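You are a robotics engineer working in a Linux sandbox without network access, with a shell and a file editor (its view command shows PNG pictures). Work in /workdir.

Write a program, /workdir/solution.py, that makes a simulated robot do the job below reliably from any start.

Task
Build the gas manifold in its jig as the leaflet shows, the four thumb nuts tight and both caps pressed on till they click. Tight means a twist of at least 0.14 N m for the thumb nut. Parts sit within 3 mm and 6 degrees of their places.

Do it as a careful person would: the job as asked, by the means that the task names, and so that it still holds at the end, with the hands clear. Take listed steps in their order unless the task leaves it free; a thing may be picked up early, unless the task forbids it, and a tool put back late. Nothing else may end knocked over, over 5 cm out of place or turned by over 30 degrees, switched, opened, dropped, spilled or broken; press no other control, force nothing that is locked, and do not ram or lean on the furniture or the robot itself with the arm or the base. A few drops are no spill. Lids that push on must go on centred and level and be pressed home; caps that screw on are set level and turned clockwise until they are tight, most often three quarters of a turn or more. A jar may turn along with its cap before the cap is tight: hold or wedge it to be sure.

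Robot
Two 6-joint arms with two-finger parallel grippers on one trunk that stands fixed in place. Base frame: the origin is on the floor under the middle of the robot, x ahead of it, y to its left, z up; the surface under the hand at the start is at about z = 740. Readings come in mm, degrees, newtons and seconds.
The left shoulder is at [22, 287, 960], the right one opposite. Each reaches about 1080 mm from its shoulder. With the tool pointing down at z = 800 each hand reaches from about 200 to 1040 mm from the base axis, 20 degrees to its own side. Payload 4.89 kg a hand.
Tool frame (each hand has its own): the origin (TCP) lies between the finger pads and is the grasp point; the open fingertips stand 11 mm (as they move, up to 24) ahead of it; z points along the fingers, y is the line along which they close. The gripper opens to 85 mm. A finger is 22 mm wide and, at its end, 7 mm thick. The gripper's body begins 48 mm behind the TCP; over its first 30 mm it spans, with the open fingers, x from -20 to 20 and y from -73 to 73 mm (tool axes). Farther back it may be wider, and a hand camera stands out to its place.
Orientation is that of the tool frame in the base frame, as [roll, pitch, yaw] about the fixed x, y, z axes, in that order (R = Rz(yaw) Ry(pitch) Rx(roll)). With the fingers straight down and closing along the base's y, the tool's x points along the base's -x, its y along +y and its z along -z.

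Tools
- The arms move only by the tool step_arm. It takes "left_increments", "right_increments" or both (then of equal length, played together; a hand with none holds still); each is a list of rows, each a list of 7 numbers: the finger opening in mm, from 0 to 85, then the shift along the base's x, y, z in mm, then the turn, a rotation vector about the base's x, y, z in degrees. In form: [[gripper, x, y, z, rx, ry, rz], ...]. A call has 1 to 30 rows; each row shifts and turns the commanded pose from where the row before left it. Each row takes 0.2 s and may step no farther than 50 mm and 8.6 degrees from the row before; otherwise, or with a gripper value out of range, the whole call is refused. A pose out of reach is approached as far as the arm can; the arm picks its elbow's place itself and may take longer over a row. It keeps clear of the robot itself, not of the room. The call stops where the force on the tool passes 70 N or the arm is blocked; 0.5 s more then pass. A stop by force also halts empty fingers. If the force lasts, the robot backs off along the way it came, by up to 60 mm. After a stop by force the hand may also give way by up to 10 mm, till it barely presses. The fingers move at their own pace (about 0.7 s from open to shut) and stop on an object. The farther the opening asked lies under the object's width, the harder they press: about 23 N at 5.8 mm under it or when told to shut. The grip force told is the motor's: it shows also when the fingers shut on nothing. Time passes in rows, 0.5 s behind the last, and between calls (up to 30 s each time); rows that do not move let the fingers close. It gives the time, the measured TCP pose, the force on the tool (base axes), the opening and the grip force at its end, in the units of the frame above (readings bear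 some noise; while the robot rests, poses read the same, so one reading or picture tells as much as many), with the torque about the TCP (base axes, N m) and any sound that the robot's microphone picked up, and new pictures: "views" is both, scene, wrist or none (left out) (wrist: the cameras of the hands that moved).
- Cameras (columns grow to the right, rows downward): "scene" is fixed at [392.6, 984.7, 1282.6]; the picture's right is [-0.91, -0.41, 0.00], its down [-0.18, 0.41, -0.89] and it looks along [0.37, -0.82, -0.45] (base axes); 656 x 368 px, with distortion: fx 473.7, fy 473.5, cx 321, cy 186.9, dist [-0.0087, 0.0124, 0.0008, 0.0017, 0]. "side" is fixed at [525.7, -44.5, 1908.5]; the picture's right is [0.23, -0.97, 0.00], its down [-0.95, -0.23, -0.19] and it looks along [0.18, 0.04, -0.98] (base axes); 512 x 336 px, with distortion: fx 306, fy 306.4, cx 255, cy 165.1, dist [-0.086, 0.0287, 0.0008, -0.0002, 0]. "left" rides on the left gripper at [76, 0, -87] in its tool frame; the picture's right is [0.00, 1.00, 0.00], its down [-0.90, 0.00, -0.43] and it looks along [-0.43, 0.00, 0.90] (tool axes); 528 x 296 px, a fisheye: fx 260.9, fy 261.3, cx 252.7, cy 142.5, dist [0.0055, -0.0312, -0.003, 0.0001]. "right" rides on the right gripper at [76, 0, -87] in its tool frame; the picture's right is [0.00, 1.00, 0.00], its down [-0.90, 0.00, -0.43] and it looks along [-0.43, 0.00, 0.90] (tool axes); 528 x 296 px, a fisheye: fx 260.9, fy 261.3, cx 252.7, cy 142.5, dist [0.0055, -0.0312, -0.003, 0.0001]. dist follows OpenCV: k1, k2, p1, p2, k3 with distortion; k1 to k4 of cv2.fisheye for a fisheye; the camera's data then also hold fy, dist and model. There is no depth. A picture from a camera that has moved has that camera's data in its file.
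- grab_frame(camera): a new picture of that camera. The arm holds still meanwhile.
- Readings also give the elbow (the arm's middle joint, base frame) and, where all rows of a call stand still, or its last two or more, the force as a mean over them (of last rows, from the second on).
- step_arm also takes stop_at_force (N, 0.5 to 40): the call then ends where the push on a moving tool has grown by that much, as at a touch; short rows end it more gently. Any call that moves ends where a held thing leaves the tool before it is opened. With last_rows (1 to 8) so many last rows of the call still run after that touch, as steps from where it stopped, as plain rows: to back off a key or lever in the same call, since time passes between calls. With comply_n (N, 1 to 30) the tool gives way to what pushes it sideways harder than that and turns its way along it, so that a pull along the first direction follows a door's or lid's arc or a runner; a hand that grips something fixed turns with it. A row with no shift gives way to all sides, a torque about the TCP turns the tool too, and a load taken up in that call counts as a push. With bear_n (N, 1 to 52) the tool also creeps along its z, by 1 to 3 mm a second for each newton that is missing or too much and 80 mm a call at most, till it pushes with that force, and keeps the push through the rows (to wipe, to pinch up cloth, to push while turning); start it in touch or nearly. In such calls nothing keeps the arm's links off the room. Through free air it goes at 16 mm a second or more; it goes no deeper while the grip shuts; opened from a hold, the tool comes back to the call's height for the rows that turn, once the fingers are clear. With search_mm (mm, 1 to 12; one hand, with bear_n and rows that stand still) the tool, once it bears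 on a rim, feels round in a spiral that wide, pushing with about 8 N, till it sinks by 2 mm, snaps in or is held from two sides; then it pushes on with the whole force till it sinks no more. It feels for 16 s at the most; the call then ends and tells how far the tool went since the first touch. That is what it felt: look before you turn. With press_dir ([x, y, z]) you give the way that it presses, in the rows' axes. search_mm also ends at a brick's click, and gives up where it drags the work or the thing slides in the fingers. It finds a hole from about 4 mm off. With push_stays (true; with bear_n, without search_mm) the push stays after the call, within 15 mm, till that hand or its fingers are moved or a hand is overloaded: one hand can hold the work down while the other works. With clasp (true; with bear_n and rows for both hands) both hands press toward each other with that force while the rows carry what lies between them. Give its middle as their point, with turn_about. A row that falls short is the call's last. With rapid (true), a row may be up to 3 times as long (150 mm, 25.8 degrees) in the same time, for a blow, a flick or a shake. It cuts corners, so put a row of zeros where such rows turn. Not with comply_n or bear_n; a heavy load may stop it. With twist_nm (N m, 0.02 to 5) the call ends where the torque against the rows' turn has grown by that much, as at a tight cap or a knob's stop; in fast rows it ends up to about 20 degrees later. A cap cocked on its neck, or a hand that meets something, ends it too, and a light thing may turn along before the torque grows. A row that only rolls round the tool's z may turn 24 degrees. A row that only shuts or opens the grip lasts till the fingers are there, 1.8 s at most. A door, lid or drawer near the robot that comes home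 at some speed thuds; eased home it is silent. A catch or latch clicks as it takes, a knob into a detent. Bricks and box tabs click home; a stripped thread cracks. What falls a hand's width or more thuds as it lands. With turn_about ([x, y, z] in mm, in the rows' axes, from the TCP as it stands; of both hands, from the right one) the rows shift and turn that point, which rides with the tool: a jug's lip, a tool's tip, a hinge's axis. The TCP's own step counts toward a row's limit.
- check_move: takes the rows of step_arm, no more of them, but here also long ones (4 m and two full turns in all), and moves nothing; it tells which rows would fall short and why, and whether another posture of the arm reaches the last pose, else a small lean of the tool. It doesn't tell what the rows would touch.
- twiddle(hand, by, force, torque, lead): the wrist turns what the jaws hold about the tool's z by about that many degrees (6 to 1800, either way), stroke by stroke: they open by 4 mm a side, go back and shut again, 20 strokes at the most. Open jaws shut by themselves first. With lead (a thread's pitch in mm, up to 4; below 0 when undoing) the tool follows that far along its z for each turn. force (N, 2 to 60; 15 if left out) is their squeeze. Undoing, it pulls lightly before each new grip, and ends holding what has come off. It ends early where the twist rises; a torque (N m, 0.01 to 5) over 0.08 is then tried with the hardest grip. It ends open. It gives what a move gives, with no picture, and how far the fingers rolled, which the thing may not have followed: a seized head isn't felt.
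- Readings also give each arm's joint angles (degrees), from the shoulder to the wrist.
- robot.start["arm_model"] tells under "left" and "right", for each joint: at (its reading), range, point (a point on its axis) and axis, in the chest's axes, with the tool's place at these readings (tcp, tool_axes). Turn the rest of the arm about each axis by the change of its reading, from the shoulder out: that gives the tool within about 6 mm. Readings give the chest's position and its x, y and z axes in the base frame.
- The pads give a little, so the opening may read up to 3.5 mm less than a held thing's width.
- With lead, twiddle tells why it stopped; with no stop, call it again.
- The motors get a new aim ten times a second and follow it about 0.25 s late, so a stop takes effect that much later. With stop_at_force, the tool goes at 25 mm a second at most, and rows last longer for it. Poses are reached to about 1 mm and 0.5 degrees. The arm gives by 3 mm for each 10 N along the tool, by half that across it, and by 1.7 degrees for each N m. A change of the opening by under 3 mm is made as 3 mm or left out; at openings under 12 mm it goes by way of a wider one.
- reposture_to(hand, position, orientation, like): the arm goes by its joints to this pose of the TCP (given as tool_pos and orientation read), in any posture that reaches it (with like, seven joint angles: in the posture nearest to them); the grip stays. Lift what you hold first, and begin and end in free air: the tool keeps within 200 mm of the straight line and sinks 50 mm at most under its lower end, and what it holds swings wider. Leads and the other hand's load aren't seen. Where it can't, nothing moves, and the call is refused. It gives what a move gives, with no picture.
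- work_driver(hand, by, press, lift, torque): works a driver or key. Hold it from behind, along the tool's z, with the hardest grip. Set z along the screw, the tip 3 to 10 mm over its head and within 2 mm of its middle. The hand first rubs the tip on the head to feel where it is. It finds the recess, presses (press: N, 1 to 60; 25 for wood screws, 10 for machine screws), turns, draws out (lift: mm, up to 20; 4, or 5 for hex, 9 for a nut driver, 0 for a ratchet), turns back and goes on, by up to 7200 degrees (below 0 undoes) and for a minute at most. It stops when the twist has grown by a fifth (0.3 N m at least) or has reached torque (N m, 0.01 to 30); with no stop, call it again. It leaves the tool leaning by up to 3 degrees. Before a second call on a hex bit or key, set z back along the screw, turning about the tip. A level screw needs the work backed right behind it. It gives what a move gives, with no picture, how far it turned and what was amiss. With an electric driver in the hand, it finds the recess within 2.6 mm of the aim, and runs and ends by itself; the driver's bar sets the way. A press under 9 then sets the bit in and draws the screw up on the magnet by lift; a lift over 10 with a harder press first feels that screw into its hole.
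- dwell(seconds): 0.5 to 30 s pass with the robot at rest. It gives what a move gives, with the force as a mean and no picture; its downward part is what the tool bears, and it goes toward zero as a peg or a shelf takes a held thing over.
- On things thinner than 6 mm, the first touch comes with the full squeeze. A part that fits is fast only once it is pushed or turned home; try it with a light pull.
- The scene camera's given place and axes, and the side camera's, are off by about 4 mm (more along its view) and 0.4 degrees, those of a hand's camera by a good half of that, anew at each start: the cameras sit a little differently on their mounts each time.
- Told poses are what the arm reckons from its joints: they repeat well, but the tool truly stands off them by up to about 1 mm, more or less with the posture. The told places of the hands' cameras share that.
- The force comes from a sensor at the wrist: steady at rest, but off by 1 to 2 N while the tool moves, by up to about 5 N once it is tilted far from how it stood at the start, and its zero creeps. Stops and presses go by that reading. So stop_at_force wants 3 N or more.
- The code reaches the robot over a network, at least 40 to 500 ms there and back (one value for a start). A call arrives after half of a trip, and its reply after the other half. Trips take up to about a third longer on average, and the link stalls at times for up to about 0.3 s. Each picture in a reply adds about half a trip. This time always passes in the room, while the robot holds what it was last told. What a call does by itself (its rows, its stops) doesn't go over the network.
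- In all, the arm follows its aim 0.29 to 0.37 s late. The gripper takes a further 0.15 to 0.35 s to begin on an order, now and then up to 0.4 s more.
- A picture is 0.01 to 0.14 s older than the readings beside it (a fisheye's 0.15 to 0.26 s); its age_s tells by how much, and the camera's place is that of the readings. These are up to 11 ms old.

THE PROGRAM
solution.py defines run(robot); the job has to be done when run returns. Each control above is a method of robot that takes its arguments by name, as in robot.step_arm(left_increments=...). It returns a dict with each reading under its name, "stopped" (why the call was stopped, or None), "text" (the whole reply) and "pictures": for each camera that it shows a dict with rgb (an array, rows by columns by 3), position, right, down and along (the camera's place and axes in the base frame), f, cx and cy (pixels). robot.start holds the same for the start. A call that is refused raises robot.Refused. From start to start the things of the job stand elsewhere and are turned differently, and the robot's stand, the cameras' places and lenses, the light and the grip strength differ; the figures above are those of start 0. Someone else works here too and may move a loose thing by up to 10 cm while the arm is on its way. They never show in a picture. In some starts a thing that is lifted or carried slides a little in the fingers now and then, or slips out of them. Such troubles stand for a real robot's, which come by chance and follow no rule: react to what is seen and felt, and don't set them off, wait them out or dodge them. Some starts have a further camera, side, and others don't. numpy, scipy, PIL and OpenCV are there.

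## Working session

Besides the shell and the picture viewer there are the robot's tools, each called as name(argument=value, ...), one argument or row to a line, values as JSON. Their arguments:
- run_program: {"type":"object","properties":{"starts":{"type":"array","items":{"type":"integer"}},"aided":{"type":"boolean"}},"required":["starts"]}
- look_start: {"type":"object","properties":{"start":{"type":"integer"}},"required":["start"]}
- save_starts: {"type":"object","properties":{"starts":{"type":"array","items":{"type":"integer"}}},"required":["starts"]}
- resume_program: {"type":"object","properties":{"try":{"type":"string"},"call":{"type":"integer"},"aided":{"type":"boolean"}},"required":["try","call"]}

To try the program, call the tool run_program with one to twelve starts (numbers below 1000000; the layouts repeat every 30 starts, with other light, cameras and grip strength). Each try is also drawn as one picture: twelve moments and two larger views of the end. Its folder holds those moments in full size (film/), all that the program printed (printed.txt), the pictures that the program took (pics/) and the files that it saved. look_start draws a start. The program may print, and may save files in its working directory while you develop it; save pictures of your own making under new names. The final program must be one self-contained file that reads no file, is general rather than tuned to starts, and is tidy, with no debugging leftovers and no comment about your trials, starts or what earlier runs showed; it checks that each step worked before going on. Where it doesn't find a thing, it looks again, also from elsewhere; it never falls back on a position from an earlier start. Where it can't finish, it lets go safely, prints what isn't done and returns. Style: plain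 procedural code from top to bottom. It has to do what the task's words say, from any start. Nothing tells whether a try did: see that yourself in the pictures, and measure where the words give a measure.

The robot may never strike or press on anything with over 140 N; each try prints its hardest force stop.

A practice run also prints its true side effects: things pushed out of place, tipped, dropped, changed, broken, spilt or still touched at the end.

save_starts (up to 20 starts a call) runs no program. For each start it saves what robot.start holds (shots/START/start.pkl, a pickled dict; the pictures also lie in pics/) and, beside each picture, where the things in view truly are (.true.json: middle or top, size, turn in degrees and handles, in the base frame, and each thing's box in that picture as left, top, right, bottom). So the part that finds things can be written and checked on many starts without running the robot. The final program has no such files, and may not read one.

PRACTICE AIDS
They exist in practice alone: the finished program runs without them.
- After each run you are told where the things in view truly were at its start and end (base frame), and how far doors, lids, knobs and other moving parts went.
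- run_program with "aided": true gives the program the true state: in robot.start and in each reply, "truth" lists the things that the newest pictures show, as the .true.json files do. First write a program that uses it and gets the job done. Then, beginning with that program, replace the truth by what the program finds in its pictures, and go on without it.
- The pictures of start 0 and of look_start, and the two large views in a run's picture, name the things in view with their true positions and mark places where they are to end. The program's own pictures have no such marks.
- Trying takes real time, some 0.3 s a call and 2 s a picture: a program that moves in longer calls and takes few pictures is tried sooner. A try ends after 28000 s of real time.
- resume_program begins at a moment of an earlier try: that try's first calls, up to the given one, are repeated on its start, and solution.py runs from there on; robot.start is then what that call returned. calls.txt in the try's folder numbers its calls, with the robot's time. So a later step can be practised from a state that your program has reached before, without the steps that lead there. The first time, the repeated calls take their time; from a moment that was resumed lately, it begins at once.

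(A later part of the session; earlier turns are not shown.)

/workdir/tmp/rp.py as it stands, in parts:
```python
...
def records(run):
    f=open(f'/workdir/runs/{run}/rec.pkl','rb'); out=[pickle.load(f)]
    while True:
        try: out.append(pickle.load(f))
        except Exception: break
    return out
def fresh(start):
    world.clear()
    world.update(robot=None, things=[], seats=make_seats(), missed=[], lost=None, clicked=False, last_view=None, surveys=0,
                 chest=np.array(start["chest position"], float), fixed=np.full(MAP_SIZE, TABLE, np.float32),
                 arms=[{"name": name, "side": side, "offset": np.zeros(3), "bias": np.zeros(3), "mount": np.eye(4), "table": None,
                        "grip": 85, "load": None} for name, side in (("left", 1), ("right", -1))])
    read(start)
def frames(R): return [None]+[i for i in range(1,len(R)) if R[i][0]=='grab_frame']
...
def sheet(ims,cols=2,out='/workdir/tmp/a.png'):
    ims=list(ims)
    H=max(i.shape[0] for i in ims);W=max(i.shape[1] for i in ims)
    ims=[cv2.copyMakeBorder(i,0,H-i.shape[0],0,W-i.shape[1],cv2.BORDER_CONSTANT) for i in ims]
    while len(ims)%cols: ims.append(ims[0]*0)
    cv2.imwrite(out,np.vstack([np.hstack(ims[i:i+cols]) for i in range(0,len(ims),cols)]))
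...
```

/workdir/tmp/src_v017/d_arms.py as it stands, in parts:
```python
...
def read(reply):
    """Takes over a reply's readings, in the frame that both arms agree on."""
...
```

```bash
cd /workdir; cat src/f_job.py src/z_dev.py src/y_*.py
```

```text
# ---------------------------------------------------------------- keeping track of the parts

def loose(kind=None):
    return [thing for thing in world["things"] if thing["seat"] is None and kind in (None, thing["kind"])
            and not any(thing is arm["load"] for arm in world["arms"])]


def others(thing):
    return [other for other in world["things"] if other is not thing]


def forget(thing):
    world["things"], world["lost"] = others(thing), thing
    if thing["seat"]:
        thing["seat"]["thing"] = None


def on_jig(thing):
    middle = apply(inverse(world["jig"]) @ thing["pose"], PARTS[thing["kind"]]["body"]["middle"])
    return abs(middle[0]) < 65 and -222 < middle[1] < 197


def just_seen(thing):
    return thing["found_with"] is world["last_view"]


def look(arm):
    view = make_view(arm, world["robot"].grab_frame(camera=arm["name"])["pictures"][arm["name"]])
    if "tray" in world:
        mark_parts(view)
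    world["last_view"] = view
    return view


def views_from(arm, tools):
    use(arm)["grip"] = 85
    views = []
    for tool in tools:
        travel(arm, tool)
        views.append(look(arm))
    return views


def survey(attempt):
    """Pictures of the whole table; each further attempt takes them from other places."""
    views, shift = [], 45 * np.array([np.sin(2.2 * attempt), np.sin(1.3 * attempt), -(attempt % 2)])
    for arm, ys in zip(world["arms"], ((140, 350, 560), (-70, -250, -430))):
        places = [(690, y, 980) for y in ys] + [(850, y, 980) for y in ys[::-1]]
        views += views_from(arm, [hand_at(place + shift, 20 * np.sin(3 * attempt)) for place in places])
    return views


def update(views):
    """Forgets the loose parts that these views should show but don't, and adds what is new."""
    for thing in loose():
        mask_things(views, others(thing), PARTS[thing["kind"]]["paint"])
        near = [view for view in best_views(views, thing["pose"][:3, 3]) if pixel_size(view, thing["pose"][:3, 3]) < 2]
        score, shown = overlap(thing["kind"], thing["pose"], near) if near else (1, 0)
        if shown > 0.6 and score < 0.4:
            forget(thing)
    find_things(views)


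def look_round(point):
    """Three pictures from different sides of a point."""
    arm = world["arms"][int(point[1] < 0)]
    heading = np.degrees(np.arctan2(*posture(arm, hand_at(point))[3][1::-1]))
    tools = [hand_at((*point[:2], TABLE + 150), heading + yaw) for yaw in (-100, 0, 100)]
    tools.sort(key=lambda tool: abs(posture(arm, tool)[1] - np.sign(posture(arm, arm["tool"])[1] + 0.1) * 180))
    update(views_from(arm, tools))
    for thing in filter(just_seen, loose()):
        thing["checked"] = True


def search(seat):
    """Looks for a part that is missing or can't be had: where it was, at doubtful parts, all over the table."""
    kind = seat["kind"]
    doubtful = [thing for thing in loose() if not thing.get("checked") and (thing["kind"] == kind or (
        PARTS[thing["kind"]]["paint"] == PARTS[kind]["paint"] and (thing["score"] < 0.72 or surplus(thing["kind"]) > 0)))]
    if doubtful and not world["lost"] and seat["searches"] != 1:
        forget(min(doubtful, key=lambda thing: thing["score"]))
    if world["lost"] and kind != "pipe":
        look_round(world["lost"]["pose"][:3, 3])
    elif seat["searches"] % 3 == 2 and kind != "pipe":
        for y in (-150, 0, 150):
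            look_round(apply(world["jig"], y * Y))
    else:
        world["surveys"] += 1
        views = survey(world["surveys"])
        for thing in loose():
            forget(thing)
        find_things(views)
    world["lost"] = None
    seat["searches"] += 1


def get_bearings():
    """Finds the jig, calibrates both cameras on it, and finds all else on the table."""
    views = []
    for attempt in range(3):
        views += survey(attempt)
        if find_jig(views):
            break
    else:
        raise RuntimeError("the jig wasn't found")
    for arm in world["arms"][::-1]:
        place = apply(world["jig"], (-30, 130 * arm["side"] - 20, 140))
        views += views_from(arm, [hand_at(place, yaw * arm["side"], pitch)
                                  for yaw, pitch in ((90, -30), (0, 30), (-110, 0), (0, 0), (110, 0))])
    calibrate(views)
    for attempt in range(3, 6):
        if map_table(views):
            break
        views += survey(attempt)
    else:
        raise RuntimeError("the tray or the leaflet wasn't found")
    for view in views:
        mark_parts(view)
    find_things(views)
    world["last_view"] = None


def jig_in(view):
    """The jig's pose as this one view has it, which takes out the arm's error in this posture."""
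    mask_things([view], world["things"])
    return fit(JIG, world["jig"], [view], (1.5, 1.5, 0.4, 0, 0, 0.1), (3, 2, 1.2, 0.8))


# ---------------------------------------------------------------- handling the parts

def inspect(plan):
    """Looks at the plan's thing from over it and from aside, and works out anew what it is and how it lies."""
    arm, thing = use(plan["arm"]), plan["thing"]
    aside = plan["pick"][:3, 1] * (1, 1, 0)
    aside *= -np.sign(aside @ posture(arm, plan["pick"])[3] + 1e-6)
    along = thing["pose"][:3, 1] * (1, 1, 0)
    shifts = [130 * along, -130 * along] if thing["kind"] == "pipe" else [0 * along]
    arm["grip"], views = WIDE_OPEN, []
    for shift in [85 * UP + 55 * aside + shift for shift in shifts] + [38 * UP]:
        travel(arm, shifted(plan["pick"], shift))
        views.append(look(arm))
    forget(thing)
    if thing["kind"] == "pipe":
        mask_things(views, world["things"])
        thing = fit_pipe([thing["pose"], thing["pose"] @ yawed(180)], views, views, (8, 5, 3, 1.5))
        world["things"] += [thing] if thing["score"] > 0.52 else []
    update(views)


def grasp(plan):
    """Takes the thing, and notes how it sits in the hand once the pads have centred it."""
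    arm, thing, grip = plan["arm"], plan["thing"], plan["grip"]
    set_grip(arm, grip["width"] + GAP)
    left = descend(arm, plan["pick"], 10.0, 0.0, 6.0)
    if left < 3:
        set_grip(arm, 0)
    if left >= 3 or not -grip["give"] < arm["opening"] - grip["width"] < 2.5:
        world["missed"].append(plan["pick"])
        set_grip(arm, grip["width"] + GAP)
        raise RuntimeError(f"the fingers didn't get hold of the {thing['kind']}")
    hold = inverse(arm["tool"]) @ plan["start"]
    centre = apply(hold, grip["centre"])
    hold = turned_about(hold, swing(hold[:3, :3] @ grip["tool"][:3, 1], Y), centre)
    arm.update(load=thing, hold=shifted(hold, -centre * Y), width=min(grip["width"], arm["opening"] + 4))


def let_go(arm):
    """Opens the fingers a little, and draws them up off the part."""
    thing, arm["load"] = arm["load"], None
    set_grip(arm, arm["width"] + GAP)
    lift(arm, 30 * unit(UP - arm["tool"][:3, 1] * arm["tool"][2, 1]))
    return thing


def lay_down(arm):
    """Lowers the load onto whatever is under it."""
    feel(arm, (TABLE - arm["tool"][2, 3]) * UP)
    forget(let_go(arm))


def put_down(plan):
    arm = plan["arm"]
    goal = plan["goal"] @ plan["turn"] @ inverse(arm["hold"])
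    travel(arm, goal)
    descend(arm, goal, 6.0, 6.0)
    let_go(arm)["pose"] = plan["lying"]


def set_aside(arm, seat):
    """Puts the load down on the table, to take it afresh."""
    thing = arm["load"]
    its = PARTS[thing["kind"]]
    costs = np.full((len(its["turns"]), len(its["grips"])), np.inf)
    costs[0, np.abs(its["tools"] - inverse(arm["hold"])).sum((1, 2)).argmin()] = 0
    plan = plan_relay(thing, seat, its, [(arm, costs)], obstacles(thing))
    if plan:
        put_down(plan)
    else:
        lay_down(arm)


def insert(plan, seat):
    """Feels the load into its seat and lets go of it there. The fingers may land before the part does."""
    arm, its = plan["arm"], PARTS[seat["kind"]]
    tool = plan["turn"] @ inverse(arm["hold"])
    landing = max(intrusion(obstacles(arm["load"])[0], (plan["goal"] @ tool)[None],
                            gripper(round(arm["width"]))["tips"])[0], 0)
    world["clicked"] = False
    for width in (3, 5):
        travel(arm, shifted(plan["goal"] @ tool, (its["entry"] + 8) * UP))
        goal = seat_pose(seat, jig_in(look(arm))) @ tool
        left = descend(arm, goal, its["entry"] + 3, 2.0)
        if left > landing + 2.5:
            press(arm, its["push"], search_mm=width)
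            left = arm["tool"][2, 3] - goal[2, 3]
        if world["clicked"] and "cap" in seat["kind"] or -5 < left < max(landing, its["drop"]) + 2.5:
            break
        move(arm, shifted(arm["tool"], (its["entry"] + 8 - left) * UP))
    else:
        raise RuntimeError(f"the {seat['kind']} didn't go into its seat")
    if "cap" in seat["kind"] and not world["clicked"]:
        press(arm, its["push"])
    seat["thing"] = let_go(arm)
    seat["thing"].update(seat=seat, pose=seat_pose(seat, world["jig"]))


def shows_seated(arm, seat):
    """Whether a picture shows the seat's part in its place."""
    arm["grip"] = WIDE_OPEN
    travel(arm, shifted(arm["tool"], 15 * UP))
    view = look(arm)
    jig = jig_in(view)
    mask_things([view], others(seat["thing"]), PARTS[seat["kind"]]["paint"])
    (both, either, _), shift = cover(seat["kind"], seat_pose(seat, jig), view, 6)
    return both / (either + 0.05) > 0.55 and np.linalg.norm(shift) < 3


def height_error(seat, point, push=0):
    """Touches a point of the seat's part with the shut fingers, after a push on it. Gives how high it stands."""
    arm, goal = plan_tool(PROBE, seat_pose(seat, world["jig"]) @ pose(point), drop=1.5)
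    arm["grip"] = 0
    travel(arm, shifted(goal, 14 * UP))
    goal = shifted(goal, (jig_in(look(arm)) - world["jig"])[:3, 3])
    left = descend(arm, goal, 6.0, 4.0, 6.0)
    if push and left > -3:
        press(arm, push)
        left = descend(arm, goal, 6.0, 4.0, 6.0)
    move(arm, shifted(arm["tool"], 12 * UP))
    return left


def holds_fast(stopped):
    """Whether a twiddle ended at the torque, or with the fingers slipping at a twist that is enough."""
    slip = re.search(r"at about (\d+\.\d+) N m", stopped or "")
    return float(slip[1]) >= 0.16 if slip else "torque" in (stopped or "")


def screw(seat, turned, by):
    """Turns a nut on from so many degrees by more. Gives how far it is on, and whether it twice held fast."""
    def following(tool):
        return shifted(tool, -np.clip(turned / 360 * THREAD_LEAD, 0, THREAD_LENGTH - 1) * UP)

    arm, goal = plan_tool(TWIST, seat_pose(seat, world["jig"]), seat["thing"])
    arm["grip"] = opening = 22 + GAP + 2
    travel(arm, shifted(goal, 20 * UP))
    goal = shifted(goal, (jig_in(look(arm)) - world["jig"])[:3, 3])
    there = descend(arm, following(goal), 14.0, 0.0, 6.0) < 3
    set_grip(arm, 0 if there else opening)
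    if abs(arm["opening"] - 22) > 4:
        set_grip(arm, opening)
        raise RuntimeError("the nut isn't on its stud")
    arm["grip"], end, stops = opening, turned + by, 0
    while stops < 2 and (end - turned) * by > 0:
        reply = read(world["robot"].twiddle(hand=arm["name"], by=math.copysign(720, by),
                                            lead=math.copysign(THREAD_LEAD, by), torque=TIGHT if by > 0 else 2 * TIGHT))
        turned += math.copysign(max(abs(reply["fingers rolled"]), 1), by)
        stops = stops + 1 if holds_fast(reply["stopped"]) else 0
        if by < 0 and arm["opening"] < 24:
            break
        settle(arm, following(goal))
    set_grip(arm, opening)
    lift(arm, 25 * UP)
    return turned, stops == 2


def tighten(seat):
    """Screws a nut down till it is tight. One that binds early or never does is undone and started again."""
    thread = 360 * THREAD_LENGTH / THREAD_LEAD
    for _ in range(2):
        turned, fast = screw(seat, 0, thread + 1080)
        if fast and height_error(seat, 35 * UP) < -THREAD_LENGTH / 2 + 1.5 * (turned > 0.85 * thread):
            return True
        screw(seat, turned, -turned - 360)
    return False


def finish(arm, seat):
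    """Does what is left to do once a part is in its seat, and tells whether all is well."""
    kind = seat["kind"]
    if kind in ("valve", "seal"):
        return shows_seated(arm, seat)
    if kind == "pipe":
        return all(abs(height_error(seat, (0, y, TUBE + 8.2))) < 2.5 for y in (75, -75))
    if kind == "nut":
        return tighten(seat)
    top = PARTS[kind]["body"]["skin"][:, 2].max() * UP
    if kind == "saddle":
        return abs(height_error(seat, top)) < 2.5 or abs(height_error(seat, top, 15)) < 2.5
    return abs(height_error(seat, top, 0 if world["clicked"] else 40)) < (2.8 if world["clicked"] else 1.2)


def advance(seat):
    """Makes one move towards filling the seat. A part that has gone missing is looked for first."""
    missing = surplus(seat["kind"]) < 0
    plan = None if missing and seat["searches"] < 2 else plan_for(seat)
    if not plan:
        return search(seat)
    if not missing:
        world["lost"], seat["searches"] = None, 0
    arm, thing = plan["arm"], plan["thing"]
    near = distance(plan["pick"][:2, 3], arm["tool"][:2, 3]) < 25 and \
        np.linalg.norm(turn_vector(plan["pick"][:3, :3] @ arm["tool"][:3, :3].T)) < 25
    if not (just_seen(thing) and world["last_view"]["arm"] is arm and (near or seat["looks"] > 2)):
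        seat["looks"] += 1
        return inspect(plan)
    if not near:
        travel(arm, shifted(plan["pick"], 38 * UP))
    world["last_view"], seat["looks"] = None, 0
    grasp(plan)
    if "lying" in plan:
        return put_down(plan)
    insert(plan, seat)
    if not finish(arm, seat):
        raise RuntimeError(f"the {seat['kind']} doesn't sit right")
    seat["done"] = True
    print(f"{seat['kind']} at {seat['place'][1]:.0f} mm: done")


def recover(seat):
    """After a mishap: puts down what the hands hold, lifts them clear, and no longer trusts the seat."""
    for arm in world["arms"]:
        if arm["load"]:
            set_aside(arm, seat)
        if arm["tool"][2, 3] < TABLE + 120:
            lift(arm, 30 * UP)
    if seat["thing"]:
        forget(seat["thing"])


def succeeds(action, *arguments):
    try:
        action(*arguments)
        return True
    except Exception as mishap:
        print(mishap)
        return False


def fill(seat):
    """Works on one seat till it is done, starting afresh after each mishap."""
    for _ in range(40):
        if not succeeds(advance, seat) and not any(succeeds(recover, seat) for _ in range(3)):
            break
        if seat["done"] or seat["searches"] > 8:
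            break
    return seat["done"]


def run(robot):
    world.clear()
    world.update(robot=robot, things=[], seats=make_seats(), missed=[], lost=None, last_view=None, surveys=0,
                 clicked=False, chest=np.array(robot.start["chest position"], float),
                 fixed=np.full(MAP_SIZE, TABLE, np.float32),
                 arms=[{"name": name, "side": side, "offset": np.zeros(3), "bias": np.zeros(3), "mount": np.eye(4),
                        "table": None, "grip": 85, "load": None} for name, side in (("left", 1), ("right", -1))])
    read(robot.start)
    if succeeds(get_bearings):
        for seat in world["seats"]:
            if not fill(seat):
                break
    for arm in world["arms"]:
        if arm["load"]:
            succeeds(lay_down, arm)
        succeeds(park, arm)
    left = [seat["kind"] for seat in world["seats"] if not seat["done"]]
    print("Not done: " + ", ".join(left) if left else "The manifold is built.")


# ---------------------------------------------------------------- DEV ONLY
import pickle, time, traceback
np.set_printoptions(precision=1, suppress=True, linewidth=200)
DEV = {"calls": [], "clock": 0, "truth": [], "pics": 0, "log": None}
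NAME={'manifold pipe':'pipe','stud valve':'valve','spigot seal':'seal','pipe saddle':'saddle','thumb nut':'nut','test point cap':'test point cap','inlet dust cap':'inlet cap'}
def log(*a):
    if DEV["log"] is None: DEV["log"] = open(DEV.get("logname", "log.txt"), "w")
    print(f"[{DEV['clock']:.0f} c{len(DEV['calls'])} p{DEV['pics']}]", *a, file=DEV["log"], flush=True)
class Rec:
    def __init__(s, robot):
        s.r = robot; s.start = robot.start; s.Refused = robot.Refused
        s.f = None if DEV.get("replay") else open("rec.pkl", "wb")
        if s.f: pickle.dump({k: v for k, v in robot.start.items() if k != "pictures"}, s.f)
    def __getattr__(s, name):
        def call(**k):
            r = getattr(s.r, name)(**k)
            DEV["calls"].append(name); DEV["clock"] = r.get("clock", DEV["clock"])
            if name == "grab_frame": DEV["pics"] += 1; DEV["truth"] = r.get("truth") or []
            if s.f:
                q = {a: b for a, b in r.items() if a not in ("text", "pictures", "truth") or (a == "truth" and name == "grab_frame")}
                q["pictures"] = {c: dict(p, rgb=cv2.imencode(".png", p["rgb"])[1]) for c, p in (r.get("pictures") or {}).items()}
                pickle.dump((name, k, q), s.f); s.f.flush()
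            if name == "twiddle" or "bear_n" in k or (r.get("stopped") and "changed by as much" not in r["stopped"]) or r.get("heard"):
                log("   ", name, (r.get("stopped") or "")[:75], {a: b for a, b in r.items() if a in ("heard", "fingers rolled") or "went since" in a})
            return r
        return call
def bbc(kind, where):
    s = PARTS[kind]["body"]["skin"]; return apply(where, (s.min(0) + s.max(0)) / 2)
def vs(thing, where=None):
    where = thing["pose"] if where is None else where
    c = bbc(thing["kind"], where); t = f"{thing['kind']} {c.round()} tilt {angle(where[:3, 2], UP):.0f} s{thing['score']:.2f}"
    T = [u for u in DEV["truth"] if NAME.get(u["name"]) == thing["kind"]]
    if T:
        u = min(T, key=lambda u: distance(u["centre"], c))
        if distance(u["centre"], c) < 35: t += f" true-est {u['centre'] - c} tilt {u['tilt']}"
    return t
def wrap(name, before=None, after=None):
    f = globals()[name]
    def g(*a, **k):
        if before: before(*a, **k)
        r = f(*a, **k)
        if after: after(r, *a, **k)
        return r
    globals()[name] = g
def hand(arm, tool):
    a = attitude(tool); return f"{arm['name'][0]} {a[:3].round()} tilt {angle(tool[:3,2],-UP):.0f} cam {tool[2,0]*-1:.1f} yaw {a[5]:.0f}"
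def _plan(p, seat):
    if not p: return log("plan: none for", seat["kind"], [vs(t) for t in loose(seat["kind"])])
    log("plan", "relay" if "lying" in p else "direct", f"{p['cost']:.1f}", vs(p["thing"]), "|", hand(p["arm"], p["pick"]), "->", hand(p["arm"], p["goal"] @ p["turn"] @ p["grip"]["tool"]))
wrap("plan_for", after=_plan)
def _found(r, views):
    for t in world["things"]:
        if not t.get("logged"):
            t["logged"] = 1
            if len(views) < 20 or t["score"] < 0.7: log("  found", vs(t), f"shown {t['shown']:.2f}")
    if len(views) > 5: log("things", len(world["things"]), sorted(t["kind"] for t in world["things"]) == sorted(s["kind"] for s in world["seats"]))
wrap("find_things", after=_found)
wrap("calibrate", after=lambda r, v: log("jig", world["jig"][:3, 3], [(a["mount"][:3, 3], a["offset"]) for a in world["arms"]]))
wrap("descend", after=lambda r, arm, goal, *a, **k: log(f"  descend left {r:.1f} lateral", (arm["tool"] - goal)[:2, 3]))
wrap("grasp", after=lambda r, p: log(f"  grasp opening {p['arm']['opening']:.1f}"))
wrap("jig_in", after=lambda r, v: DEV.update(jig=(r - world["jig"])[:3, 3]))
def _jig(r, view):
    t = view["arm"]["load"]
    if t: log("  hover jig", DEV["jig"], vs(t))
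wrap("jig_in", after=_jig)
def succeeds(action, *arguments):
    try:
        action(*arguments); return True
    except Exception as mishap:
        if isinstance(mishap, SystemError): raise
        if not isinstance(mishap, RuntimeError): log(traceback.format_exc()); print(traceback.format_exc()[-300:])
        print(mishap); return False
wrap("shows_seated", after=lambda r, arm, seat: log("  seated", r, vs(seat["thing"])))
wrap("search", before=lambda k: log("search", k["kind"], k["searches"], world["lost"] and world["lost"]["pose"][:3, 3]))
_print = print
def print(*a, **k):
    if "file" in k: return _print(*a, **k)
    log("##", *a)
    if not str(a[0]).endswith("done"): _print(f"{DEV['clock']:.0f}", str(a)[:150])
_run = run
def run(robot):
    t = time.time()
    try: _run(Rec(robot))
    except Exception: log(traceback.format_exc()); _print(traceback.format_exc()[-600:])
    _print(f"sim {DEV['clock']:.0f} s, real {time.time() - t:.0f} s, cpu {time.process_time():.0f}, pics {DEV['pics']}")

import random
DROP = {"valve": 0.4, "seal": 0.4, "pipe": 0.4, "saddle": 0.6, "nut": 0.6, "test point cap": 0.7, "inlet cap": 0.7}
_insert0, _follow0 = insert, follow
def insert(plan, seat):
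    if "rng" not in DEV: DEV["rng"] = random.Random(int(world["jig"][1, 3] * 1000))
    if not seat.get("tried"):
        seat["tried"] = True
        DEV["drop"] = DEV["rng"].random() < DROP[seat["kind"]]
    try: _insert0(plan, seat)
    finally: DEV["drop"] = False
def follow(arm, route, stride=45.0):
    if DEV.get("drop") and arm["load"] and distance(route[0, :2], route[-1, :2]) > 30:
        DEV["drop"] = False
        r = DEV["rng"]; d = np.linalg.norm(route[:, :2] - route[-1, :2], axis=1)
        back = r.uniform(0, 70) if r.random() < 0.75 else r.uniform(0, d[0])
        k = max(int(np.abs(d - back).argmin()), 1)
        _follow0(arm, route[:k + 1], stride)
        log("DROP", arm["load"]["kind"], apply(inverse(world["jig"]), bbc(arm["load"]["kind"], arm["load"]["pose"])))
        name = arm["name"] + "_increments"
        world["robot"].step_arm(**{name: [[float(arm["opening"] + 8), 0, 0, 0, 0, 0, 0]] * 2})
        set_grip(arm, 0)
        route = route[k:]
        if len(route) < 2: return
    _follow0(arm, route, stride)

_finish0 = finish
def finish(arm, seat):
    if seat["kind"] == "nut":
        log("  nut height", height_error(seat, (0, 0, 35)))
        return True
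    return _finish0(arm, seat)

_gb = get_bearings
def get_bearings():
    _gb(); raise SystemError("survey only")
traceback.format_exc = lambda: ""
```

```bash
cd /workdir; cat tmp/rp.py; echo ------; cat tmp/kt.py; echo ------; cat tmp/st.py; echo -----; cat tmp/lg.py; ls runs | tail -12
```

```text
"""offline helpers on rec.pkl"""
import pickle,sys,os,time
src=''.join(open('/workdir/src/'+f).read() for f in sorted(os.listdir('/workdir/src')) if f[0] in 'abcdef' and f.endswith('.py'))
exec(src)
np.set_printoptions(precision=2,suppress=True,linewidth=200)
NAME={'manifold pipe':'pipe','stud valve':'valve','spigot seal':'seal','pipe saddle':'saddle','thumb nut':'nut','test point cap':'test point cap','inlet dust cap':'inlet cap'}
def records(run):
    f=open(f'/workdir/runs/{run}/rec.pkl','rb'); out=[pickle.load(f)]
    while True:
        try: out.append(pickle.load(f))
        except Exception: break
    return out
def fresh(start):
    world.clear()
    world.update(robot=None, things=[], seats=make_seats(), missed=[], lost=None, clicked=False, last_view=None, surveys=0,
                 chest=np.array(start["chest position"], float), fixed=np.full(MAP_SIZE, TABLE, np.float32),
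                 arms=[{"name": name, "side": side, "offset": np.zeros(3), "bias": np.zeros(3), "mount": np.eye(4), "table": None,
                        "grip": 85, "load": None} for name, side in (("left", 1), ("right", -1))])
    read(start)
def frames(R): return [None]+[i for i in range(1,len(R)) if R[i][0]=='grab_frame']
def getview(R,i):
    name,k,r=R[i]; read(next(q[2] for q in R[i:0:-1] if 'left_orientation' in q[2])); arm=world['arms'][k['camera']=='right']
    p=dict(r['pictures'][arm['name']]); p['rgb']=cv2.imdecode(p['rgb'],1)
    v=make_view(arm,p); v['rgb']=p['rgb']; v['truth']=r.get('truth')
    if 'tray' in world and 'top' in world: mark_parts(v)
    world['last_view']=v
    return v
def overlay(v,items=(),s=2):
    im=cv2.resize(v['rgb'][:,:,::-1].copy(),None,fx=s,fy=s,interpolation=cv2.INTER_CUBIC)
    for body,where,col in items:
        pts,_=visible_edges(body,apply(inverse(where),v['pose'][:3,3]),False)
        for q in project(v,apply(where,pts)):
            if abs(q).max()<2000: cv2.circle(im,tuple(np.round(((q+.5)*s-.5)*8).astype(int)),5,col,-1,cv2.LINE_AA,3)
    return im
def sheet(ims,cols=2,out='/workdir/tmp/a.png'):
    ims=list(ims)
    H=max(i.shape[0] for i in ims);W=max(i.shape[1] for i in ims)
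    ims=[cv2.copyMakeBorder(i,0,H-i.shape[0],0,W-i.shape[1],cv2.BORDER_CONSTANT) for i in ims]
    while len(ims)%cols: ims.append(ims[0]*0)
    cv2.imwrite(out,np.vstack([np.hstack(ims[i:i+cols]) for i in range(0,len(ims),cols)]))
def setup(run):
    R=records(run); fresh(R[0]); F=frames(R)
    V=[getview(R,F[i]) for i in range(1,23)]
    find_jig(V[:12]); calibrate(V); map_table(V)
    return R,F,V
------
import sys,os
exec(open('vt.py').read().split("if __name__")[0])
class Fake:
    class Refused(Exception): pass
    def __init__(s): s.p={'left':hand_at((520,520,1000)),'right':hand_at((520,-520,1000))}; s.o={'left':85,'right':85}; s.t=0; s.w=0; s.low=99; s.spare=99; s.roll=0
    def rep(s,**k):
        r={'stopped':None,**k}
        for a in world['arms']:
            n=a['name']; r[n+'_tool_pos']=s.p[n][:3,3]-a['offset']; r[n+'_orientation']=Rotation.from_matrix(s.p[n][:3,:3]).as_euler('xyz',degrees=True); r[n+'_opening']=s.o[n]
        return r
    def step_arm(s,**k):
        n='left' if 'left_increments' in k else 'right'; rows=np.array(k[n+'_increments']); a=world['arms'][n=='right']
        assert 1<=len(rows)<=30 and np.linalg.norm(rows[:,1:4],axis=1).max()<=50 and np.linalg.norm(rows[:,4:],axis=1).max()<=8.6,rows
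        for w in rows:
            q=posture(a,s.p[n])[1]
            s.p[n]=pose(s.p[n][:3,3]+w[1:4],turn(w[4:])@s.p[n][:3,:3]); sp,ro=posture(a,s.p[n])[:2]; s.spare=min(s.spare,sp); s.roll=max(s.roll,abs(ro)); assert abs(ro-q)<30
        s.o[n]=max(rows[-1,0],s.w if rows[-1,0]==0 else 0); s.t+=.2*len(rows)+.75
        if 'bear_n' in k: s.t+=5
        return s.rep()
    def twiddle(s,**k): return s.rep(**{'stopped':'torque','fingers rolled':720})
def hand(arm, tool):
    a = attitude(tool); return f"{arm['name'][0]} t{angle(tool[:3,2],-UP):.0f} y{a[5]:.0f}"
def look(arm):
    F.t+=.5; v={'arm':arm}; world['last_view']=v; return v
def inspect(plan):
    arm=use(plan['arm']); arm['grip']=WIDE_OPEN; N['inspect']+=1
    for h in(85,38): travel(arm,shifted(plan['pick'],h*UP)); v=look(arm)
    plan['thing']['found_with']=v
jig_in=lambda v:world['jig']
shows_seated=lambda a,s:True
_g=grasp
def grasp(p):
    F.w=p['grip']['width']; _g(p); N['grasp']+=1
    if 'lying' in p or p['cost']>4 or V: print('    ','relay' if 'lying' in p else 'direct',p['thing']['kind'],bbc(p['thing']['kind'],p['start']).round(),f"{p['cost']:.1f}",hand(p['arm'],p['pick']),'->',p['goal'][:3,3].round(),hand(p['arm'],p['goal']@p['turn']@p['grip']['tool']))
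_h=height_error
def height_error(seat,*a):
    F.w=0; _h(seat,*a); world['clicked']=True; return -THREAD_LENGTH*(seat['kind']=='nut')
def search(seat): raise KeyError(seat['kind'])
_print=print
def print(*a,**k):
    if not str(a[0]).endswith('done'): _print(*a,**k)
def setup(i):
    f=f'w{i}.pkl'
    if not os.path.exists(f):
        runs=[d for d in glob.glob(f'/workdir/runs/01[456]_start{i}')]
        if runs:
            G={}; exec('import pickle\n'+open('rp.py').read().split('NAME=')[1].split('\n',1)[1].replace('def setup','def setup_r'),globals())
            S=setup_r(os.path.basename(runs[0]))[2]; C=[]
        else:
            S,C,T=load(i); find_jig(S); calibrate(S+C); map_table(S+C)
        for v in S+C: mark_parts(v)
        find_things(S+C)
        for t in world['things']: t['found_with']={}
        world['last_view']=None; pickle.dump(world,open(f,'wb'))
    world.clear(); world.update(pickle.load(open(f,'rb'))); world.update(seats=make_seats(),missed=[],lost=None,clicked=False,last_view=None,chest=np.array([0,0,960.]))
def play(seats):
    global F,N
    F=world['robot']=Fake(); read(F.rep()); N={'inspect':0,'grasp':0}; t=time.time()
    for seat in seats:
        try:
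            for k in range(12):
                advance(seat)
                if seat['done']: break
            else: print('   LOOP',seat['kind'])
        except (KeyError,RuntimeError) as e: print('   FAIL',seat['kind'],seat['place'],repr(e),[bbc(t['kind'],t['pose']).round() for t in loose(seat['kind'])])
    print(f'  {N} sim {F.t:.0f} cpu {time.time()-t:.0f} spare {F.spare:.1f} roll {F.roll:.0f}',flush=True)
V=os.environ.get('V')
if __name__=='__main__':
  for i in map(int,sys.argv[1:]):
    setup(i); print(i,world['jig'][:2,3].round()); play(world['seats'])
------
"""survey test on all layouts"""
import sys,glob,os
exec(open('vt.py').read().split("if __name__")[0])
exec(open('rp.py').read().split('NAME=')[1].split('\n',1)[1].replace('def setup','def setup_r').replace('def sheet','def sheet_r'))
def world_for(i):
    runs=sorted(glob.glob(f'/workdir/runs/01[4567]_start{i}'))
    if runs:
        R,F,S=setup_r(os.path.basename(runs[-1])); T={}
        for v in S:
            for t in v['truth'] or []:
                if t['name'] in NAME: T[t['name'],tuple(t['centre'])]=t
        T=list(T.values())
    else:
        S,C,T=load(i); find_jig(S); calibrate(S+C); map_table(S+C); S=S+C
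    for v in S: mark_parts(v)
    return S,T
if __name__=='__main__':
  for i in map(int,sys.argv[1:]):
    S,T=world_for(i); t2=time.time(); find_things(S); out=[]
    for t in world['things']:
        c=bbc(t['kind'],t['pose']); m=min(T,key=lambda u:distance(u['centre'],c)); e=c-m['centre']; tilt=angle(t['pose'][:3,2],UP)
        good=NAME[m['name']]==t['kind'] and np.linalg.norm(e)<4.5 and abs(tilt-m['tilt'])<5 or (np.linalg.norm(e)>40 and t['score']>.7 and round(tilt) in (0,78) and t['kind']!='pipe'); m['hit']=distance(m['centre'],c)<15 or m.get('hit')
        out.append(('' if good and t['score']>.7 else f"{t['kind'][:4]}{t['score']:.2f}")+('' if good else f"<{c.round()} tilt {tilt:.0f} true {m['name']} {e.round(1)} {m['tilt']}>"))
    print(i,len(out),' '.join(filter(None,out)),sorted(t['kind'] for t in world['things'])==sorted(s['kind'] for s in make_seats()),'missed',[(m['name'],m['centre']) for m in T if not m.get('hit')],'t %.1f'%(time.time()-t2),flush=True)
    for t in world['things']: t['found_with']={}
    world['last_view']=None; pickle.dump(world,open(f'w{i}.pkl','wb'))
-----
import sys,re
for d in sys.argv[1:]:
    print('=====',d); L=open(f'/workdir/runs/{d}/log.txt').read().split('\n'); seg=[]
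    for l in L:
        seg.append(l)
        if l.endswith('done') or 'built' in l or 'Not done' in l:
            odd=any(('##' in s and not s.endswith('done') and 'built' not in s) or 'search' in s or 'Traceback' in s for s in seg) or sum(' plan ' in s for s in seg)>4
            if odd:
                for s in seg:
                    if 'twiddle' in s or (' found ' in s and sum(s[:14]==u[:14] for u in seg)>5): continue
                    print(re.sub(r' +',' ',s)[:170])
            else:
                print(l[:60],'| left',[re.search(r'left (\S+)',s)[1] for s in seg if 'descend left' in s],'| hover',[re.sub(' +',' ',s.split('true-est')[-1])[:28] for s in seg if 'hover' in s and 'true-est' in s],[re.search(r"rolled': (\S+)\.",s)[1] for s in seg if 'twiddle' in s],'PRESS'*any('first touch' in s for s in seg),'relay'*any('relay' in s for s in seg))
            seg=[]
017_start1
017_start11
017_start17
017_start22
018_start1
018_start14
018_start24
018_start26
019_start32
019_start35
019_start40
019_start58
```

```bash
cd /workdir; cat runs/019_start35/log.txt | cut -c1-220; ls runs/019_start35; tail -5 runs/019_start35/calls.txt | cut -c1-200; cat runs/019_start35/printed.txt
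```

```text
[87 c47 p22] jig [805.  162.5 740. ] [(array([-0.8,  0.1, -2.1]), array([0. , 0. , 0.6])), (array([0.8, 2. , 2.1]), array([-0.1,  0.5, -1.1]))]
[124 c72 p34]   found seal [ 815. -236.  756.] tilt 45 s0.57 true-est [-1.   0.7  8.2] tilt 0 shown 0.99
[124 c72 p34]   found saddle [596. 370. 751.] tilt 0 s0.69 shown 0.77
[124 c72 p34]   found saddle [691. -18. 751.] tilt 0 s0.60 true-est [-1.2 -1.4  0.6] tilt 0 shown 1.00
[124 c72 p34]   found saddle [1056.   53.  752.] tilt 0 s0.56 shown 1.00
[124 c72 p34] things 13 False
[124 c72 p34] plan direct 1.0 valve [760. 530. 760.] tilt 0 s0.85 true-est [0.3 1.  0. ] tilt 0 | l [767. 528. 775.] tilt 0 cam -0.0 yaw -19 -> l [805. 275. 787.] tilt 0 cam -0.0 yaw 0
[163 c77 p36]   found valve [760. 530. 760.] tilt 0 s0.86 true-est [-0.3  0.5  0.3] tilt 0 shown 1.00
[163 c77 p36]   found valve [593. 299. 760.] tilt 0 s0.72 shown 0.58
[163 c77 p36] plan direct 0.1 valve [760. 530. 760.] tilt 0 s0.86 true-est [-0.3  0.5  0.3] tilt 0 | l [767. 528. 774.] tilt 0 cam -0.0 yaw -18 -> l [805. 275. 787.] tilt 0 cam -0.0 yaw 0
[172 c82 p36]   descend left -0.4 lateral [-0.2  0.3]
[173 c83 p36]   grasp opening 24.2
[179 c87 p37]   hover jig [0.1 0.1 0.2] valve [798. 275. 787.] tilt 0 s0.86 true-est [-0.8 -0.2  0.8] tilt 0
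[184 c90 p37]   descend left -0.5 lateral [-0.1  0. ]
[188 c94 p38]   seated True valve [797. 275. 772.] tilt 0 s0.86 true-est [-0.4 -0.   0. ] tilt 0
[188 c94 p38] ## valve at 112 mm: done
[188 c94 p38] plan direct 1.2 valve [593. 299. 760.] tilt 0 s0.72 | l [593. 306. 775.] tilt 0 cam -0.0 yaw 91 -> l [805. 200. 787.] tilt 0 cam -0.0 yaw 0
[195 c99 p40]   found valve [591. 259. 760.] tilt 0 s0.72 shown 0.83
[195 c99 p40] plan direct 1.2 valve [591. 259. 760.] tilt 0 s0.72 | l [591. 252. 775.] tilt 0 cam -0.0 yaw -90 -> l [805. 200. 787.] tilt 0 cam -0.0 yaw 0
[206 c104 p42] plan direct 1.6 valve [675. 326. 760.] tilt 0 s0.85 true-est [ 0.1 -0.4  0.4] tilt 0 | l [669. 322. 774.] tilt 0 cam -0.0 yaw -147 -> l [805. 200. 787.] tilt 0 cam -0.0 yaw 0
[212 c108 p44]   found valve [675. 326. 760.] tilt 0 s0.85 true-est [ 0.4 -0.   0.4] tilt 0 shown 1.00
[212 c108 p44]   found nut [679.  59. 749.] tilt 78 s0.78 shown 0.88
[212 c108 p44] plan direct 0.6 valve [675. 326. 760.] tilt 0 s0.85 true-est [ 0.4 -0.   0.4] tilt 0 | l [668. 322. 774.] tilt 0 cam -0.0 yaw -147 -> l [805. 200. 787.] tilt 0 cam -0.0 yaw 0
[228 c114 p44]   descend left -0.2 lateral [-0.4 -0.1]
[230 c115 p44]   grasp opening 24.2
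[236 c117 p44] DROP valve [-35.6  69.2  56.6]
[239 c119 p44] ## the valve slipped out of the fingers
[240 c120 p44] search valve 0 [775.7 227.6 776.9]
[252 c126 p47]   found seal [ 825. -148.  742.] tilt 0 s0.78 true-est [-11.1  -6.8  22. ] tilt 0 shown 0.98
[252 c126 p47]   found seal [ 825. -193.  742.] tilt 0 s0.78 true-est [-10.5  -2.1  22. ] tilt 0 shown 0.98
[252 c126 p47]   found valve [779. 239. 772.] tilt 0 s0.80 true-est [ 0.5  5.9 -7.7] tilt 90 shown 1.00
[252 c126 p47]   found nut [ 730. -117.  749.] tilt 78 s0.78 shown 0.49
[252 c126 p47] plan: none for valve ['valve [827. 416. 760.] tilt 0 s0.79 true-est [-0.5 -0.1  0.1] tilt 0', 'valve [955. 419. 760.] tilt 0 s0.86 true-est [-0.2 -0.2 -0. ] tilt 0', 'valve [779. 239. 772.] tilt 0 s0.80 tr
[252 c126 p47] search valve 1 None
[298 c151 p59]   found pipe [953. 151. 773.] tilt 0 s0.68 true-est [ 0.2  0.3 -0.3] tilt 0 shown 1.00
[298 c151 p59]   found seal [ 814. -154.  754.] tilt 51 s0.55 true-est [-0.5 -1.4  9.8] tilt 0 shown 0.99
[298 c151 p59]   found test point cap [951. 503. 748.] tilt 0 s0.72 shown 1.00
[298 c151 p59]   found inlet cap [692. 458. 749.] tilt 0 s0.91 shown 1.00
[298 c151 p59]   found nut [ 734. -115.  749.] tilt 78 s0.63 shown 1.00
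[298 c151 p59]   found nut [905. 114. 749.] tilt 78 s0.84 true-est [ 0.2 -0.4 -0.1] tilt 77 shown 1.00
[298 c151 p59]   found saddle [ 938. -279.  751.] tilt 0 s0.56 true-est [ 0.8 -1.4  0.6] tilt 0 shown 1.00
[298 c151 p59]   found valve [955. 420. 760.] tilt 0 s0.82 true-est [ 0.  -0.7  0. ] tilt 0 shown 1.00
[298 c151 p59]   found valve [827. 416. 760.] tilt 0 s0.84 true-est [-0.5 -0.1  0.2] tilt 0 shown 1.00
[298 c151 p59]   found valve [778. 241. 772.] tilt 0 s0.83 true-est [ 1.2  4.2 -8.1] tilt 90 shown 0.96
[298 c151 p59]   found saddle [596. 375. 752.] tilt 0 s0.67 shown 0.66
[298 c151 p59]   found nut [1189.  454.  749.] tilt 78 s0.84 shown 0.58
[298 c151 p59] things 13 False
[298 c151 p59] plan relay 14.7 valve [778. 241. 772.] tilt 0 s0.83 true-est [ 1.2  4.2 -8.1] tilt 90 | r [776. 231. 781.] tilt 48 cam 0.7 yaw 45 -> r [683.  -1. 769.] tilt 48 cam 0.7 yaw -12
calls.txt
film
film.png
log.txt
pics
printed.txt
rec.pkl
solution.py
151 298.2 s grab_frame
152 332.0 s step_arm
153 332.0 s grab_frame
154 333.9 s step_arm
155 333.9 s grab_frame
239 (RuntimeError('the valve slipped out of the fingers'),)
```

```bash
cd /workdir/tmp; cat > q1.py <<'EOF'
exec(open('rp.py').read())
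run=sys.argv[1]
R=records(run); fresh(R[0]); F=frames(R)
idx=list(map(int,sys.argv[2:]))
sheet([cv2.imdecode(R[F[i]][2]['pictures'][R[F[i]][1]['camera']]['rgb'],1)[:,:,::-1] for i in idx],3)
EOF
python q1.py 019_start35 1 2 3 4 5 6 7 8 9 10 11 12; ls ../shots | tr '\n' ' '; ls ../runs | tr '\n' ' '
```

```text
0 1 10 11 12 13 14 15 16 17 18 19 2 20 21 22 23 24 25 26 27 28 29 3 30 31 32 33 34 35 36 37 38 39 4 5 6 7 8 9 003_start1 004_start0 005_start0 006_start0 007_start0 008_start0 009_start0 010_start0 011_start0 012_start0 013_start0 013_start1 013_start10 013_start11 013_start13 013_start18 013_start20 013_start24 013_start26 013_start28 013_start6 013_start9 014_start18 014_start28 014_start6 014_start9 015_start12 015_start14 015_start15 015_start16 015_start17 015_start19 015_start2 015_start3 015_start4 015_start5 015_start7 015_start8 016_start21 016_start22 016_start23 016_start25 016_start27 016_start29 017_start1 017_start11 017_start17 017_start22 018_start1 018_start14 018_start24 018_start26 019_start32 019_start35 019_start40 019_start58 
```

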